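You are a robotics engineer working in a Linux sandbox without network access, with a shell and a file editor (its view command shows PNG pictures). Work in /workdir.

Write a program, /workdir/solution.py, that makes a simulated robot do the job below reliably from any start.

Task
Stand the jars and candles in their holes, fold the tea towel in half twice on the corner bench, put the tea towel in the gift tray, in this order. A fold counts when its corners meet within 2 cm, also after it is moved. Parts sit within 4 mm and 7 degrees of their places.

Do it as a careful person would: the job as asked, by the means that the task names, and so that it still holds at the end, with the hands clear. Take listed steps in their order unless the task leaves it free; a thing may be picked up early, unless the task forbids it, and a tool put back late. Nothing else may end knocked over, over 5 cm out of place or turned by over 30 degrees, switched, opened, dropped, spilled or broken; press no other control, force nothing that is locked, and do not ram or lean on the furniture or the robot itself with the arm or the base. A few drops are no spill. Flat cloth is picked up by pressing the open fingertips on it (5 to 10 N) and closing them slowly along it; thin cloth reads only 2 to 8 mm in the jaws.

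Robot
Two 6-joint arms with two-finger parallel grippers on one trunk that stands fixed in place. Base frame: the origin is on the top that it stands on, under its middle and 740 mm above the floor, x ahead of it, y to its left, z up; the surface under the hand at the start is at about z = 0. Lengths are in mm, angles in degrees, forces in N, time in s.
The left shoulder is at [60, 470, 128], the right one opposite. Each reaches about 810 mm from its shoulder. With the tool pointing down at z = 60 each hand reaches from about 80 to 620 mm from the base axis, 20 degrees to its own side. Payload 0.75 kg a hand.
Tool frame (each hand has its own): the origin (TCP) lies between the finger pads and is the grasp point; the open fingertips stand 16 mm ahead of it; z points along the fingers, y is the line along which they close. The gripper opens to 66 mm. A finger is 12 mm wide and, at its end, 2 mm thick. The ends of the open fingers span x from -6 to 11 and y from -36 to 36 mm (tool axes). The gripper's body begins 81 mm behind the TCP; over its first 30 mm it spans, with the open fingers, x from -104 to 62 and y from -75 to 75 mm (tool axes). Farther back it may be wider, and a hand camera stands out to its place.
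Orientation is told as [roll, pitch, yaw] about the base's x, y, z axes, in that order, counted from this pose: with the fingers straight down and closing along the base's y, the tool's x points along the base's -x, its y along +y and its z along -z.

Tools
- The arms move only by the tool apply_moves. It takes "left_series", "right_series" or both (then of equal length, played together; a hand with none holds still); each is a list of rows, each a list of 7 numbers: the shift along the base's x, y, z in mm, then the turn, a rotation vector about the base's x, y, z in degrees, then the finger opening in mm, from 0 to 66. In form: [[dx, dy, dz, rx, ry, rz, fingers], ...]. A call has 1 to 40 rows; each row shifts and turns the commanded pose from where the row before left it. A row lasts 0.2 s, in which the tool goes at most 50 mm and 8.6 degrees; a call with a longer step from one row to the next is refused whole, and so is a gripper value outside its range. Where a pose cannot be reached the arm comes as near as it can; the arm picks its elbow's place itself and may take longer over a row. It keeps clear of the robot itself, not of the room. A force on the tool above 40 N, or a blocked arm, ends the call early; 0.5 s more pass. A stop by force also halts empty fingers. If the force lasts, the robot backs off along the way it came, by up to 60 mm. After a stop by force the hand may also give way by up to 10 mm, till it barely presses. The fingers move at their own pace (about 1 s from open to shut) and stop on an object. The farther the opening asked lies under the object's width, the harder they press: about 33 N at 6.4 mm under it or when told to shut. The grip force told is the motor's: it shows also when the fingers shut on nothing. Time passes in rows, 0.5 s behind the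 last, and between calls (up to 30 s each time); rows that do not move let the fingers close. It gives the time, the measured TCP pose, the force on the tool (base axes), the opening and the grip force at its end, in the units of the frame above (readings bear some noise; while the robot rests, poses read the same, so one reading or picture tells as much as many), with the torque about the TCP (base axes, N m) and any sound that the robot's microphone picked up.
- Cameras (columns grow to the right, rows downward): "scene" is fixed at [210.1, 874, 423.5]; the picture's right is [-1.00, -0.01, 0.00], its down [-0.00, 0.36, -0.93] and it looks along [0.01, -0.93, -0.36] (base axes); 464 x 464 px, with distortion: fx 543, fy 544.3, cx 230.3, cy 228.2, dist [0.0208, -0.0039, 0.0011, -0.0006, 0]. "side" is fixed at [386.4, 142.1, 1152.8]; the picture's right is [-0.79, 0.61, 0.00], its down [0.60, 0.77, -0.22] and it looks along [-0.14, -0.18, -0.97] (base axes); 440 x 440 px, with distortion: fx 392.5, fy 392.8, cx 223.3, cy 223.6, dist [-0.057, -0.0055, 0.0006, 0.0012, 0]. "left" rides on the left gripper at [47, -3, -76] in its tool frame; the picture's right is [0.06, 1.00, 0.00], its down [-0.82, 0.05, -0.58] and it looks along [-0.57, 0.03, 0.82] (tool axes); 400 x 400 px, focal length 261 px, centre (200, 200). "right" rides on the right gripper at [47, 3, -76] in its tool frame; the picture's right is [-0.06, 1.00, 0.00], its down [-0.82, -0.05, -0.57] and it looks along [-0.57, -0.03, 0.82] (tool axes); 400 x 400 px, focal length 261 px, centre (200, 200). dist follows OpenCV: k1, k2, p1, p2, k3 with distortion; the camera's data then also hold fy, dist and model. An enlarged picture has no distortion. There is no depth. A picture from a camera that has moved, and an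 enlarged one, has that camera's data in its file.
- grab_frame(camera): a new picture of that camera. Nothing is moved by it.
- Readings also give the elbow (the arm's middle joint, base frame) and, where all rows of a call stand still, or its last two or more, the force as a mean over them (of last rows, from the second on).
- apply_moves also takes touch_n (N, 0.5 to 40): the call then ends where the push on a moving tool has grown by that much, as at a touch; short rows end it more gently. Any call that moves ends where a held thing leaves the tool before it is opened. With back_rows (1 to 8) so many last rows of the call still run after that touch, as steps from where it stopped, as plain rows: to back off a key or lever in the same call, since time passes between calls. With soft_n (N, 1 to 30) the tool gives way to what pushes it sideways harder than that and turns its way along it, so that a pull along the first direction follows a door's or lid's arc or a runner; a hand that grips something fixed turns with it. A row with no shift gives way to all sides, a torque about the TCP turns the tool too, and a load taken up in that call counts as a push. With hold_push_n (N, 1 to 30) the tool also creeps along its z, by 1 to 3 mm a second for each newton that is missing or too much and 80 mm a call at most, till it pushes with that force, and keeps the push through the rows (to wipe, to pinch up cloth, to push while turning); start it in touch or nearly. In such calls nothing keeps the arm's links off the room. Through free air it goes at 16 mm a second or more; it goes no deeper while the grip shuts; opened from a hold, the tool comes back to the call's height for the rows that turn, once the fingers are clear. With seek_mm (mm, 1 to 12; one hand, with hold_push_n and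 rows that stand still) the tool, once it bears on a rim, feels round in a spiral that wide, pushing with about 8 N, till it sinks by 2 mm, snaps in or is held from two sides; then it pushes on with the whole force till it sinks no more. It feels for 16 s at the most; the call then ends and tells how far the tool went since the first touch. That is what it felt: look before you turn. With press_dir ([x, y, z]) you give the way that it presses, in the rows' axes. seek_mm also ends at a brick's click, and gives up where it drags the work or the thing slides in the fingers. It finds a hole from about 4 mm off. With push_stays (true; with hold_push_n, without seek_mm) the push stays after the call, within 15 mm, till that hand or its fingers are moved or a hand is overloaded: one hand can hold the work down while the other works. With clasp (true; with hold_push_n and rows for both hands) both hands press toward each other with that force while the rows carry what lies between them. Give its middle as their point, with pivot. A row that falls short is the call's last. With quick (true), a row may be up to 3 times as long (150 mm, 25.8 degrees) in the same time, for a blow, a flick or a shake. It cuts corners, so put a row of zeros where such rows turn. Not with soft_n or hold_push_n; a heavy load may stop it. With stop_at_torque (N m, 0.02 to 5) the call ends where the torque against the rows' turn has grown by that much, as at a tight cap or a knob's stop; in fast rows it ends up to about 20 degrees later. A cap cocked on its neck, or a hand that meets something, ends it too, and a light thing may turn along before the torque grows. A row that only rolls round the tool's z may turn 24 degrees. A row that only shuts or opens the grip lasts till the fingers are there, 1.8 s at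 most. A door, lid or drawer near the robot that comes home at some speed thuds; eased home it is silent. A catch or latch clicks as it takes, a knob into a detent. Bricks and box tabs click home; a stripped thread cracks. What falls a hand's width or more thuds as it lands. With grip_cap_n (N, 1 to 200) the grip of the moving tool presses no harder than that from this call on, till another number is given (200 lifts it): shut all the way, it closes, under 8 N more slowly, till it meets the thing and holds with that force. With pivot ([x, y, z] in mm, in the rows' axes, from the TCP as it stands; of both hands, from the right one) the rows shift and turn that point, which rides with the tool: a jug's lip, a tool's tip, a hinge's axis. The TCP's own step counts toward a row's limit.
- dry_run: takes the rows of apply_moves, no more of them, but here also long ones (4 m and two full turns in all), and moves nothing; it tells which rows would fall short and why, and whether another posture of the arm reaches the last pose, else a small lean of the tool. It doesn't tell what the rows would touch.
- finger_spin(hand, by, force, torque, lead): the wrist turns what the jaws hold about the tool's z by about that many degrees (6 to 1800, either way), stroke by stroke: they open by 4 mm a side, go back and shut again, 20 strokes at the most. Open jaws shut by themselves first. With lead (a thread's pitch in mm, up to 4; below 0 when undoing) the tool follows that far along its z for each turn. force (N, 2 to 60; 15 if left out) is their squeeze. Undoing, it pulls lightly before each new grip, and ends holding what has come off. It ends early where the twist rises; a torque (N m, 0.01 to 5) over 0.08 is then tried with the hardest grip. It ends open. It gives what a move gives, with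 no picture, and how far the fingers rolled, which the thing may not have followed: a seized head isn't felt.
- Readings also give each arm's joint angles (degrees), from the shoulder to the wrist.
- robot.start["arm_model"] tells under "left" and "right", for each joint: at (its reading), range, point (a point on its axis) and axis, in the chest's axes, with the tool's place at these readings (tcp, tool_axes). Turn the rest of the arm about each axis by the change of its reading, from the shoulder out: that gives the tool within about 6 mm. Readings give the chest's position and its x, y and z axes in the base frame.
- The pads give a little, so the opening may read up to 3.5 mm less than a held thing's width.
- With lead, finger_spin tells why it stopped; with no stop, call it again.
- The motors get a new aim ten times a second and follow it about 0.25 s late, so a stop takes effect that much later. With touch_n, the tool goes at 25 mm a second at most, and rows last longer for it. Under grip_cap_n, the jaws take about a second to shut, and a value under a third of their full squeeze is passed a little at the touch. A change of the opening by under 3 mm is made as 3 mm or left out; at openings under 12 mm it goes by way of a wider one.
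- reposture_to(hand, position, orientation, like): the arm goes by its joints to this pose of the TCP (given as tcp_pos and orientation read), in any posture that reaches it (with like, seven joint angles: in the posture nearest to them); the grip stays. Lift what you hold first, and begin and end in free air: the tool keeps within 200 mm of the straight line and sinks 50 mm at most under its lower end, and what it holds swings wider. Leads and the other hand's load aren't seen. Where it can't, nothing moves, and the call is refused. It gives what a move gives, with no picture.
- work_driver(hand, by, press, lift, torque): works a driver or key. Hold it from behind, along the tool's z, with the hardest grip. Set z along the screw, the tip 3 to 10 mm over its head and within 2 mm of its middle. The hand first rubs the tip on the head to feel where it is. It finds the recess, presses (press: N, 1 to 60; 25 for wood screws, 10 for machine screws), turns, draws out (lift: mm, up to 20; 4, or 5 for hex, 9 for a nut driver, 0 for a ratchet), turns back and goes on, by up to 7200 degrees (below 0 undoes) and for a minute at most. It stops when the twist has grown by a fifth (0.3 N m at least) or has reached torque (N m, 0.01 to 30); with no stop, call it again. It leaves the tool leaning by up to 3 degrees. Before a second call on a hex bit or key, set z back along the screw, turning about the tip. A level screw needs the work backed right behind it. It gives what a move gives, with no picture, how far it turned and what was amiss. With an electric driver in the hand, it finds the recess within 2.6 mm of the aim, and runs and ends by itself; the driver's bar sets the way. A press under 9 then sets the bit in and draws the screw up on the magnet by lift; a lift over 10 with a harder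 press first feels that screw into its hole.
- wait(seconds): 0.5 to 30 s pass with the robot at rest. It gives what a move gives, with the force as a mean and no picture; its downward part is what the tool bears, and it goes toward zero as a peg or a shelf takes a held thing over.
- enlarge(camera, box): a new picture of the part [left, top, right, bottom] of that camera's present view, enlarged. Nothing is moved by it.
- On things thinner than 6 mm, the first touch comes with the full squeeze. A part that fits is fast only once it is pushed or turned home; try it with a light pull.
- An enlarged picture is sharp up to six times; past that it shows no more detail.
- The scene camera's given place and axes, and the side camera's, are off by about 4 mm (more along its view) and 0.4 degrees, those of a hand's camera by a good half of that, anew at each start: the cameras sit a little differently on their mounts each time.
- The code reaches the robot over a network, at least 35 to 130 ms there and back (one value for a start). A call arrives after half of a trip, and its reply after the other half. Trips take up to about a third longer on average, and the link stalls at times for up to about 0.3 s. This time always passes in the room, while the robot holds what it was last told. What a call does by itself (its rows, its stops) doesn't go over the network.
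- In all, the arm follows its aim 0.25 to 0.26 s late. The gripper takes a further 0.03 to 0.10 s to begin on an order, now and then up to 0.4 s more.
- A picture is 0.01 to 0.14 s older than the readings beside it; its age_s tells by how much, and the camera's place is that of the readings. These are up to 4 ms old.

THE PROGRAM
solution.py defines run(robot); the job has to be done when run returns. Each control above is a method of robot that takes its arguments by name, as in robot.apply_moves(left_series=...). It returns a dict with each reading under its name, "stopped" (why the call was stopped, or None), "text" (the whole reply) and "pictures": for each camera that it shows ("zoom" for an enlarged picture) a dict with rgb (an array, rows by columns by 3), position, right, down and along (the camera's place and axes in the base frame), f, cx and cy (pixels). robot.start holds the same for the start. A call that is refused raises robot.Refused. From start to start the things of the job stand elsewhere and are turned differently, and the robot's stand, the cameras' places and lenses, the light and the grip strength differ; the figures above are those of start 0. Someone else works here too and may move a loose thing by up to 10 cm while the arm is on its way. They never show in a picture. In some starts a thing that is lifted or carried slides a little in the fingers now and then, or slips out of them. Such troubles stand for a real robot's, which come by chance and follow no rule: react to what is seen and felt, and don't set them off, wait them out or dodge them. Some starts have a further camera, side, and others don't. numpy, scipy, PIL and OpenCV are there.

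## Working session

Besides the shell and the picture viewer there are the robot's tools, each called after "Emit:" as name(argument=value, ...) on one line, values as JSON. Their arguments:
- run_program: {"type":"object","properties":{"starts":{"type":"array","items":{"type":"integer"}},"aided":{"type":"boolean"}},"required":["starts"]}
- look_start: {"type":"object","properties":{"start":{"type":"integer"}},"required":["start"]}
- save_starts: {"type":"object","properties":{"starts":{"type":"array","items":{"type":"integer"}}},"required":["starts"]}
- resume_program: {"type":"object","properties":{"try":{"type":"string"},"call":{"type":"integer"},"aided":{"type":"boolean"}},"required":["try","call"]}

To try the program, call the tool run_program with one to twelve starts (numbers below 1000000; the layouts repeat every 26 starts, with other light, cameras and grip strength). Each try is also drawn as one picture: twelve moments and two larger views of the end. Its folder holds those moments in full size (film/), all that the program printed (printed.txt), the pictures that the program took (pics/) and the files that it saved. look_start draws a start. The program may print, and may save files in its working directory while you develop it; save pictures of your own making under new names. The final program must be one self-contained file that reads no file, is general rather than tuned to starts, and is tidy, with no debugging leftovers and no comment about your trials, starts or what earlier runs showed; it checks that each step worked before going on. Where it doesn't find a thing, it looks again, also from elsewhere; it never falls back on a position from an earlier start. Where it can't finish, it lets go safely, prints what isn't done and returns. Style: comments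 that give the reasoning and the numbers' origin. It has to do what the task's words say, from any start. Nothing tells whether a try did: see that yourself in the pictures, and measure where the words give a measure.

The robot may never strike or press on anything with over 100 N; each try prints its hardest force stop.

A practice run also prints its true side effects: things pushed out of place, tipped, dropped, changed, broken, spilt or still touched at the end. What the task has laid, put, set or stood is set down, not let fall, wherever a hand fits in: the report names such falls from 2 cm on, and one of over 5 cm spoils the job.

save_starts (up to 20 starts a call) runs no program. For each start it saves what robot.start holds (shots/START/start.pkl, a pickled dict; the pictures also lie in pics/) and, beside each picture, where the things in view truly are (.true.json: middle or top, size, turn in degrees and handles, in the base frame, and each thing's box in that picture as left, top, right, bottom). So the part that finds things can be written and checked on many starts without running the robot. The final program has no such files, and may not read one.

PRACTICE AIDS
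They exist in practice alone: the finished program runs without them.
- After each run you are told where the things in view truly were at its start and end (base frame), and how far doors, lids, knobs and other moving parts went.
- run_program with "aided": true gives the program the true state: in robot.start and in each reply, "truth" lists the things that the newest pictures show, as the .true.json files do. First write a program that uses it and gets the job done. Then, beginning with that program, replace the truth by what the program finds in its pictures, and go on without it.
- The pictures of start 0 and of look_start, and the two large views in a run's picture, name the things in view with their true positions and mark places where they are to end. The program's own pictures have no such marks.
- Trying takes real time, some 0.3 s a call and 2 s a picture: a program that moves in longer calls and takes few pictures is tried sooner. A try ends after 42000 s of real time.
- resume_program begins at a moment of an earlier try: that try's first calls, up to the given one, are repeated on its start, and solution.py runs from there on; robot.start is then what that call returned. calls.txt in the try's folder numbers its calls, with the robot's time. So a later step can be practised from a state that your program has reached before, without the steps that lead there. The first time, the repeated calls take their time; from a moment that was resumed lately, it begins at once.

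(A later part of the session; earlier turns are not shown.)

```bash
cd /workdir; cat src/55_parts_sight.py src/60_parts.py
```

```text
# ---------------------------------------------------------------- seeing jars and candles

PART_RADIUS = {JAR: 19.0, CANDLE: 11.0}
PART_HEIGHT = {JAR: 54.0, CANDLE: 70.0}
# The golden stretch of each part, measured in pictures: the jar's lid and the candle's wax.
GOLDEN = {JAR: (45.0, 54.0), CANDLE: (0.0, 64.6)}
GOLDEN_RADIUS = {JAR: 18.0, CANDLE: 10.9}


class Part:
    """A jar or a candle: the middle of its foot, and its axis."""

    def __init__(self, kind, foot, axis=UP):
        self.kind, self.foot, self.axis = kind, vec(foot), unit(axis)
        self.radius, self.height = PART_RADIUS[kind], PART_HEIGHT[kind]

    def at(self, height):
        return self.foot + height * self.axis

    def outline(self, eye, count=16, whole=False):
        """Points of the golden stretch's outline as seen from `eye`, with the ways along it and inward.

        Seen from above, a lid's skirt mirrors the bench and may not show as gold: it is left out."""
        low, high = (self.at(height) for height in GOLDEN[self.kind])
        radius = GOLDEN_RADIUS[self.kind]
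        aside = np.cross(self.axis, np.cross(eye - low, self.axis))
        near, across = unit(aside), np.cross(self.axis, unit(aside))
        graze = np.arccos(min(radius / max(norm(aside), 1e-6), 0.999))
        shares = np.linspace(-0.94, 0.94, count)
        points, along = [], []
        ends = [(low, -self.axis), (high, self.axis)]
        if self.kind == JAR and not whole and unit(eye - high) @ self.axis > 0.6:
            ends, shares = ends[1:], np.linspace(-0.97, 0.97, 2 * count)
        for middle, outward in ends:
            # Of an end whose face shows, the far rim is the outline; else it is the near rim.
            angles = np.pi + shares * (np.pi - graze) if (eye - middle) @ outward > 0 else shares * graze
            spokes = np.outer(np.cos(angles), near) + np.outer(np.sin(angles), across)
            points.append(middle + radius * spokes)
            along.append(np.cross(self.axis, spokes))
        for side in (1, -1):
            spoke = np.cos(graze) * near + side * np.sin(graze) * across
            heights = np.linspace(0.9, 0.1, count // 2 if self.kind == CANDLE else 1)
            points.append(low + radius * spoke + np.outer(heights, high - low))
            along.append(np.tile(self.axis, (len(heights), 1)))
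        points = np.vstack(points)
        inward = (low + high) / 2 - points
        return points, np.vstack(along), inward / np.linalg.norm(inward, axis=1, keepdims=True)

    def mask(self, picture):
        pixels = picture.lens.pixels(self.outline(picture.lens.place, whole=True)[0])
        mask = np.zeros(picture.free.shape, np.uint8)
        cv2.fillConvexPoly(mask, cv2.convexHull(np.round(np.nan_to_num(pixels)).astype(np.int32)), 1)
        return mask > 0


def fit_part(picture, changed, spread, spans, held=False):
    """Fits changed(x), a part, to the golden edges; gives it and the share of its outline that was found."""
    goldness, gold = picture.goldness, picture.gold
    # The fingers may hide what lies beyond them, but not the outline of what is between them.
    clear = shrink(picture.free, 1) | held

    def outline(x):
        points, along, inward = changed(x).outline(picture.lens.place)
        return [picture.lens.pixels(points + step) for step in (0, 0.2 * along, 0.2 * inward)]

    def measure(pixels, normals, span):
        offsets, valid = find_edges(goldness, pixels, normals, span, 4)
        inside, outside = (pixels + (offsets + step)[:, None] * normals for step in (2.5, -2.5))
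        return offsets, valid & (sample(gold, inside) > 0.5) & (sample(gold, outside) < 0.5) & (
            sample(clear, outside) > 0.9)

    x, _, on_edge = fit_edges(outline, measure, np.zeros(len(spread)), spread, spans)
    return changed(x), on_edge.mean()


def standing_parts(picture, level=3.0):
    """The parts in a picture that stand upright near that level: between bench and board, if not given.

    A part may stand wherever all of its golden stretch falls on gold. Lids go first, as a
    candle also fits within a lid's picture."""
    gold = picture.gold
    if gold.sum() < 30:
        return []
    spots = picture.lens.on_level(np.argwhere(gold)[:, ::-1], 60)
    plan = Plan(np.clip(spots.min(0) - 30, (0, -700, 0), 700), np.clip(spots.max(0) + 30, (60, -640, 0), 760), 2.0)
    unexplained, found = gold.copy(), []
    for kind, heights in ((JAR, (47, 54)), (CANDLE, (17, 35, 51, 63))):
        inner = disc((GOLDEN_RADIUS[kind] - 0.5) / plan.step).astype(np.float32)

        def cover(mask):
            return np.mean([cv2.filter2D(plan.draw(picture.lens, mask, level + height), -1, inner / inner.sum())
                            for height in heights], axis=0)

        fits = cover(gold)
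        while True:
            fresh = cover(unexplained)
            _, best, _, cell = cv2.minMaxLoc((fits + fresh) * (fits > 0.86) * (fresh > 0.4))
            if best == 0:
                break
            rough = vec(plan.place(cell), level)
            part, share = fit_part(picture, lambda x: Part(kind, rough + x), [6, 6, 3], (5, 4, 3, 2))
            fits[np.linalg.norm(plan.xy - rough[:2], axis=2) < PART_RADIUS[kind]] = 0
            if share > 0.42:
                found.append(part)
                unexplained &= ~grow(part.mask(picture), 2)
    return found


def outline_match(picture, gold, part):
    """1 where the part's outline has gold inside it and none outside, all the way round."""
    points, along, inward = part.outline(picture.lens.place, 8)
    pixels, ahead, inner = picture.lens.pixels(np.array([points, points + along, points + inward]))
    normals = (ahead - pixels)[:, ::-1] * [1, -1]
    normals *= 4 * np.sign(((inner - pixels) * normals).sum(1))[:, None] / np.linalg.norm(normals, axis=1)[:, None]
    inside, outside = sample(gold, np.array([pixels + normals, pixels - normals]))
    return np.mean(inside - outside)


def held_part(picture, kind, grip_height):
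    """The part between the jaws, in tool axes, or None. It may have slid or swung about the pads."""
    place, axes = picture.tool
    gold = blur(picture.gold, 2.5)

    def changed(x):
        axis = turn_y(x[2]) @ -UP
        return Part(kind, place + axes @ (vec(x[0], 0, x[1]) - grip_height * axis), axes @ axis)

    def score(x):
        return outline_match(picture, gold, changed(x)) - 0.002 * abs(x[2]) - 0.002 * abs(x[1])

    # A lid alone tells too little of the jar's lean, so a jar is taken to hang straight.
    swings = kind == CANDLE
    best = max((vec(x, slid, swung) for x in range(-3, 10, 3) for slid in range(-9, 19, 3)
                for swung in (range(-42, 43, 6) if swings else [0])), key=score)
    best = max((best + (x, slid, swung) for x in range(-2, 3) for slid in (-2, 0, 2)
                for swung in (range(-4, 5, 2) if swings else [0])), key=score)
    if score(best) < 0.45:
        return None
    part, _ = fit_part(picture, lambda x: changed(best + x), [1.5, 2, 2 if swings else 0.2], (4, 3, 2), held=True)
    return Part(kind, (part.foot - place) @ axes, part.axis @ axes)


def golden_top(picture, part):
    """The share of the part's top that shows as gold."""
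    spots = part.at(GOLDEN[part.kind][1]) + raised(np.vstack([circle(12) * 0.7, circle(6) * 0.35]), 0) * part.radius
    return sample(picture.gold, picture.lens.pixels(spots)).mean()


# ---------------------------------------------------------------- standing the jars and candles in their holes

# Neither arm reaches both the board and the tray, so the left hand stands each part on the bench
# near the robot, where the right hand takes it over.
HANDOVER = vec(170, 40, 0)
# The TCP's height over a part's foot: the pads lie on the jar's shoulder and the candle's upper third.
GRIP_HEIGHT = {JAR: 39.0, CANDLE: 44.0}
PAD = vec(3.0, 0, 0)
CARRY_HEIGHT = 165.0
# The hand, its camera's place and what it looks at, in the search for parts.
BOARD_VIEWS = [(LEFT, (330, 330, 380), (350, 290, 30)), (LEFT, (400, 250, 340), (450, 230, 30)),
               (LEFT, (260, 300, 360), (260, 260, 30)), (LEFT, (340, 400, 360), (380, 400, 30))]
STRAY_VIEWS = [(LEFT, (200, 130, 360), (190, 30, 30)), (LEFT, (320, 170, 360), (380, 70, 30)),
               (RIGHT, (220, -230, 360), (220, -160, 30)), (RIGHT, (370, -250, 340), (430, -150, 30)),
               (RIGHT, (330, -450, 360), (370, -480, 30))]


def finger_clearance(place, axes, opening, others):
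    """The least gap between the open fingers and other parts; a finger thickens toward the hand."""
    gaps = [99.0]
    for part in others:
        height = np.clip(part.at(part.height)[2] + 4 - (place[2] - FINGERTIP), 0, 80)
        own = (vec(part.foot[:2], place[2]) - place) @ axes - PAD
        half = vec(7 + 0.33 * height, 1.5 + 0.23 * height)
        gaps.append(box_distance(vec(own[0], abs(own[1]) - opening / 2 - half[1]), half) - part.radius)
    return min(gaps)


def roomiest_yaw(hand, place, opening, others):
    """The yaw for working at `place` from above that is within reach and clears `others`, and its score."""
    def score(yaw):
        margin = min(joint_margin(hand, place + rise * UP, tool_axes(yaw)) for rise in (0, 80))
        room = finger_clearance(place, tool_axes(yaw), opening, others)
        return 20 * min(margin - 3, 0) + 5 * min(room, 12) - 0.1 * abs(joints(hand, place, tool_axes(yaw))[5])

    yaw = max(range(0, 360, 10), key=score)
    return yaw, score(yaw)


def nearest(parts, kind, place, within):
    parts = [part for part in parts if part.kind == kind and norm((part.foot - place)[:2]) < within]
    return min(parts, key=lambda part: norm((part.foot - place)[:2]), default=None)


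class Goods:
    """Brings the jars and candles from wherever they stand into the tray's holes."""

    def __init__(self, body, eyes):
        self.body, self.eyes = body, eyes

    def view(self, hand, eye, target, roll=0):
        self.body.travel({hand: view_pose(hand, vec(eye), vec(target), roll)}, opening=66)
        return self.eyes.look(hand)

    def holds(self, hand, kind):
        return abs(self.body.arm[hand].opening - (2 * PART_RADIUS[kind] - 2)) < 4

    def in_hand(self, kind, picture):
        """The held part in tool axes; as it was gripped, if the picture does not tell."""
        return held_part(picture, kind, GRIP_HEIGHT[kind]) or Part(kind, PAD + GRIP_HEIGHT[kind] * UP, -UP)

    def pick(self, hand, part, others, level=3.0):
        """Takes a standing part, looking twice on the way down; says whether the hand holds it."""
        body, arm, kind = self.body, self.body.arm[hand], part.kind
        opening = 2 * part.radius + 20
        axes = tool_axes(roomiest_yaw(hand, part.at(GRIP_HEIGHT[kind]), opening, others)[0])
        body.travel({hand: (part.at(part.height + 60) - axes @ PAD, axes)}, opening=66)
        for within, gap in ((25, 30), (6, None)):
            seen = standing_parts(self.eyes.look(hand), level)
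            part = nearest(seen, kind, part.foot, within)
            if part is None or finger_clearance(part.at(GRIP_HEIGHT[kind]), axes, opening,
                                                [other for other in seen if other is not part]) < -4:
                return False
            if gap:
                body.move(hand, part.at(part.height + gap) - axes @ PAD, axes, speed=100)
        goal = part.at(GRIP_HEIGHT[kind]) - axes @ PAD
        body.fingers([hand], [opening])
        body.move(hand, goal, axes, speed=70)
        if arm.place[2] < goal[2] + 6:
            body.fingers([hand], [0])
        if not self.holds(hand, kind):
            body.fingers([hand], [opening])
        body.move(hand, goal + 75 * UP, axes, speed=110)
        return self.holds(hand, kind)

    def let_go(self, hand, kind):
        """Eases the arm's strain, so that the hand stays put as it opens, and draws it off upward."""
        arm = self.body.arm[hand]
        self.body.move(hand, arm.place - UP, bearing=True)
        self.body.fingers([hand], [2 * PART_RADIUS[kind] + 16])
        self.body.move(hand, arm.place + 70 * UP, speed=90)

    def put_down(self, hand, kind, spot):
        """Stands the held part on the bench; says whether it was still in the hand."""
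        body, arm = self.body, self.body.arm[hand]
        yaw = heading(spot - SHOULDER[hand])
        body.travel({hand: (spot + (GRIP_HEIGHT[kind] + 35) * UP, tool_axes(yaw))}, height=CARRY_HEIGHT)
        if not self.holds(hand, kind):
            return False
        held = self.in_hand(kind, self.eyes.look(hand))
        axes = upright_axes(held, yaw)
        for depth in (1, 5, 9):
            goal = spot - depth * UP - axes @ held.foot
            body.move(hand, goal, axes, speed=40, bearing=True)
            if arm.place[2] > goal[2] + 2 and arm.force[2] > 6:
                break
        self.let_go(hand, kind)
        return True

    def insert(self, kind, hole, others):
        """Stands the part that the right hand holds in a hole; says whether it went in.

        The hole leaves half a millimetre of play, less than the arm can hit. So the part goes in
        tilted: its low edge dips into the hole and is drawn against the wall, which centres it,
        and the part is then set upright about that edge. It tilts toward a finger, as the jaws
        hold it stiffly that way."""
        body, eyes, arm, radius = self.body, self.eyes, self.body.arm[RIGHT], PART_RADIUS[kind]
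        tilt, dip = 14.0, radius * np.sin(np.radians(14.0))
        held = Part(kind, PAD + GRIP_HEIGHT[kind] * UP, -UP)

        def pose(tilt, inside, height):
            upright, low = upright_axes(held, yaw), toward(yaw + side)
            axes = turn(tilt * np.cross(UP, low)) @ upright
            edge = eyes.tray.to_base(hole, TRAY_TOP + height) + (radius - inside) * low
            return edge - axes @ (held.foot + radius * low @ upright), axes

        def depth():
            return TRAY_TOP - (arm.place + arm.axes @ held.foot)[2]

        ways = []
        for yaw in range(0, 360, 10):
            for side in (90, -90):
                poses = pose(tilt, 4, 50), pose(tilt, 4, 0), pose(0, 0, TRAY_FLOOR - TRAY_TOP)
                margin = min(joint_margin(RIGHT, *at) for at in poses)
                room = min(finger_clearance(*at, 2 * radius + 16, others) for at in poses[1:])
                ways.append((20 * min(margin - 3, 0) + 5 * min(room, 15) - 0.1 * abs(joints(RIGHT, *poses[2])[5]),
                             yaw, side))
        _, yaw, side = max(ways)
        body.travel({RIGHT: pose(tilt, 4, 50)}, height=CARRY_HEIGHT)
        for _ in range(4):
            for height in (14, None):
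                if not self.holds(RIGHT, kind):
                    return False
                picture = eyes.look(RIGHT)
                eyes.survey.loosen_tray(2 if height else 0.5, 0.5)
                if not eyes.track_tray(picture, 25) and height:
                    return False
                held = self.in_hand(kind, picture)
                if height:
                    body.move(RIGHT, *pose(tilt, 4, height), speed=70)
            body.follow({RIGHT: [pose(tilt, 4, 5), pose(tilt, 4, -dip)]}, speed=25, bearing=True)
            body.follow({RIGHT: [pose(tilt, -2, -dip - 0.5), pose(tilt / 2, -2, -dip - 1), pose(0, -1, -dip - 3)]},
                        speed=12, bearing=True)
            if depth() > 1.5 or arm.force[2] < 8:
                body.move(RIGHT, *pose(0, 0, TRAY_FLOOR - TRAY_TOP - 2), speed=20, bearing=True, touch_n=8)
            if depth() > 10 and self.holds(RIGHT, kind):
                now = held_part(eyes.look(RIGHT), kind, GRIP_HEIGHT[kind])
                # The part's top tells whether it went down with the hand, or gave way in the fingers.
                if now and norm(now.at(now.height) - held.at(held.height)) < 6:
                    self.let_go(RIGHT, kind)
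                    return True
            body.move(RIGHT, arm.place + 25 * UP, speed=60)
            body.move(RIGHT, *pose(tilt, 4, 50), speed=80)
        return False

    def look_at_holes(self):
        """The parts that stand in holes, and the empty holes; finds the tray anew if it has been moved."""
        eyes = self.eyes
        for _ in range(3):
            middle = eyes.tray.to_base(vec(0, 90), TRAY_TOP)
            eye = middle - 30 * toward(heading(middle - SHOULDER[RIGHT])) + 290 * UP
            rows = [eyes.tray.to_base(at, 70) for _, at in HOLES]
            poses = [looking_at(RIGHT, eye, middle, facing) for facing in range(0, 360, 10)]
            pose = max(poses, key=lambda pose: 20 * min(joint_margin(RIGHT, *pose) - 3, 0)
                       + min(eyes.room_in_view(RIGHT, pose, rows), 40) - 0.1 * abs(joints(RIGHT, *pose)[5]))
            self.body.travel({RIGHT: pose}, opening=66)
            picture = eyes.look(RIGHT)
            eyes.survey.loosen_tray(4, 1.5)
            if eyes.track_tray(picture):
                parts = [Part(kind, eyes.tray.to_base(at, TRAY_FLOOR)) for kind, at in HOLES]
                filled = [golden_top(picture, part) > 0.6 for part in parts]
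                return ([part for part, full in zip(parts, filled) if full],
                        [hole for hole, full in zip(HOLES, filled) if not full])
            locate_tray(self.body, eyes)
        raise Trouble("the tray's holes are not to be seen")

    def find(self, kinds, views):
        """A part of one of these kinds that is not in a hole, and the parts around it."""
        for roll in (0, 70):
            for hand, eye, target in views:
                seen = standing_parts(self.view(hand, eye, target, roll))
                choices = [(part, [other for other in seen if other is not part]) for part in seen
                           if part.kind in kinds and self.eyes.tray.distance(part.foot) > 0]
                if choices:
                    return max(choices, key=lambda choice: roomiest_yaw(
                        hand, choice[0].at(GRIP_HEIGHT[choice[0].kind]), 2 * choice[0].radius + 20, choice[1])[1])
                if hand == RIGHT or target[1] < 150:
                    self.body.park([hand])
        raise Trouble("no further jar or candle is to be seen")

    def bring(self, part, others, hole, seated):
        """Takes a part from where it stands into a hole; says whether that worked."""
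        if part.foot[1] > 90:
            self.body.park([RIGHT])
            brought = self.pick(LEFT, part, others) and self.put_down(LEFT, part.kind, HANDOVER)
            if not brought:
                return False
            part, others = Part(part.kind, HANDOVER), []
        self.body.park([LEFT], opening=66)
        if not self.pick(RIGHT, part, others):
            return False
        if self.insert(part.kind, hole, seated):
            return True
        if self.holds(RIGHT, part.kind):
            self.put_down(RIGHT, part.kind, HANDOVER)
        return False

    def stand_all(self):
        tidy = True
        for _ in range(16):
            seated, empty = self.look_at_holes()
            if not empty:
                return
            # After a mishap a part may stand anywhere on the way, and must not be left in the way.
            part, others = self.find({kind for kind, _ in empty},
                                     BOARD_VIEWS + STRAY_VIEWS if tidy else STRAY_VIEWS + BOARD_VIEWS)
            tidy = self.bring(part, others, next(at for kind, at in empty if kind == part.kind), seated)
        raise Trouble("not all jars and candles stand in their holes")


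def upright_axes(held, yaw):
    """Tool axes that hold the part upright, however it has tilted in the fingers."""
    return tool_axes(yaw) @ turn_y(np.degrees(np.arctan2(held.axis[0], -held.axis[2])))
```

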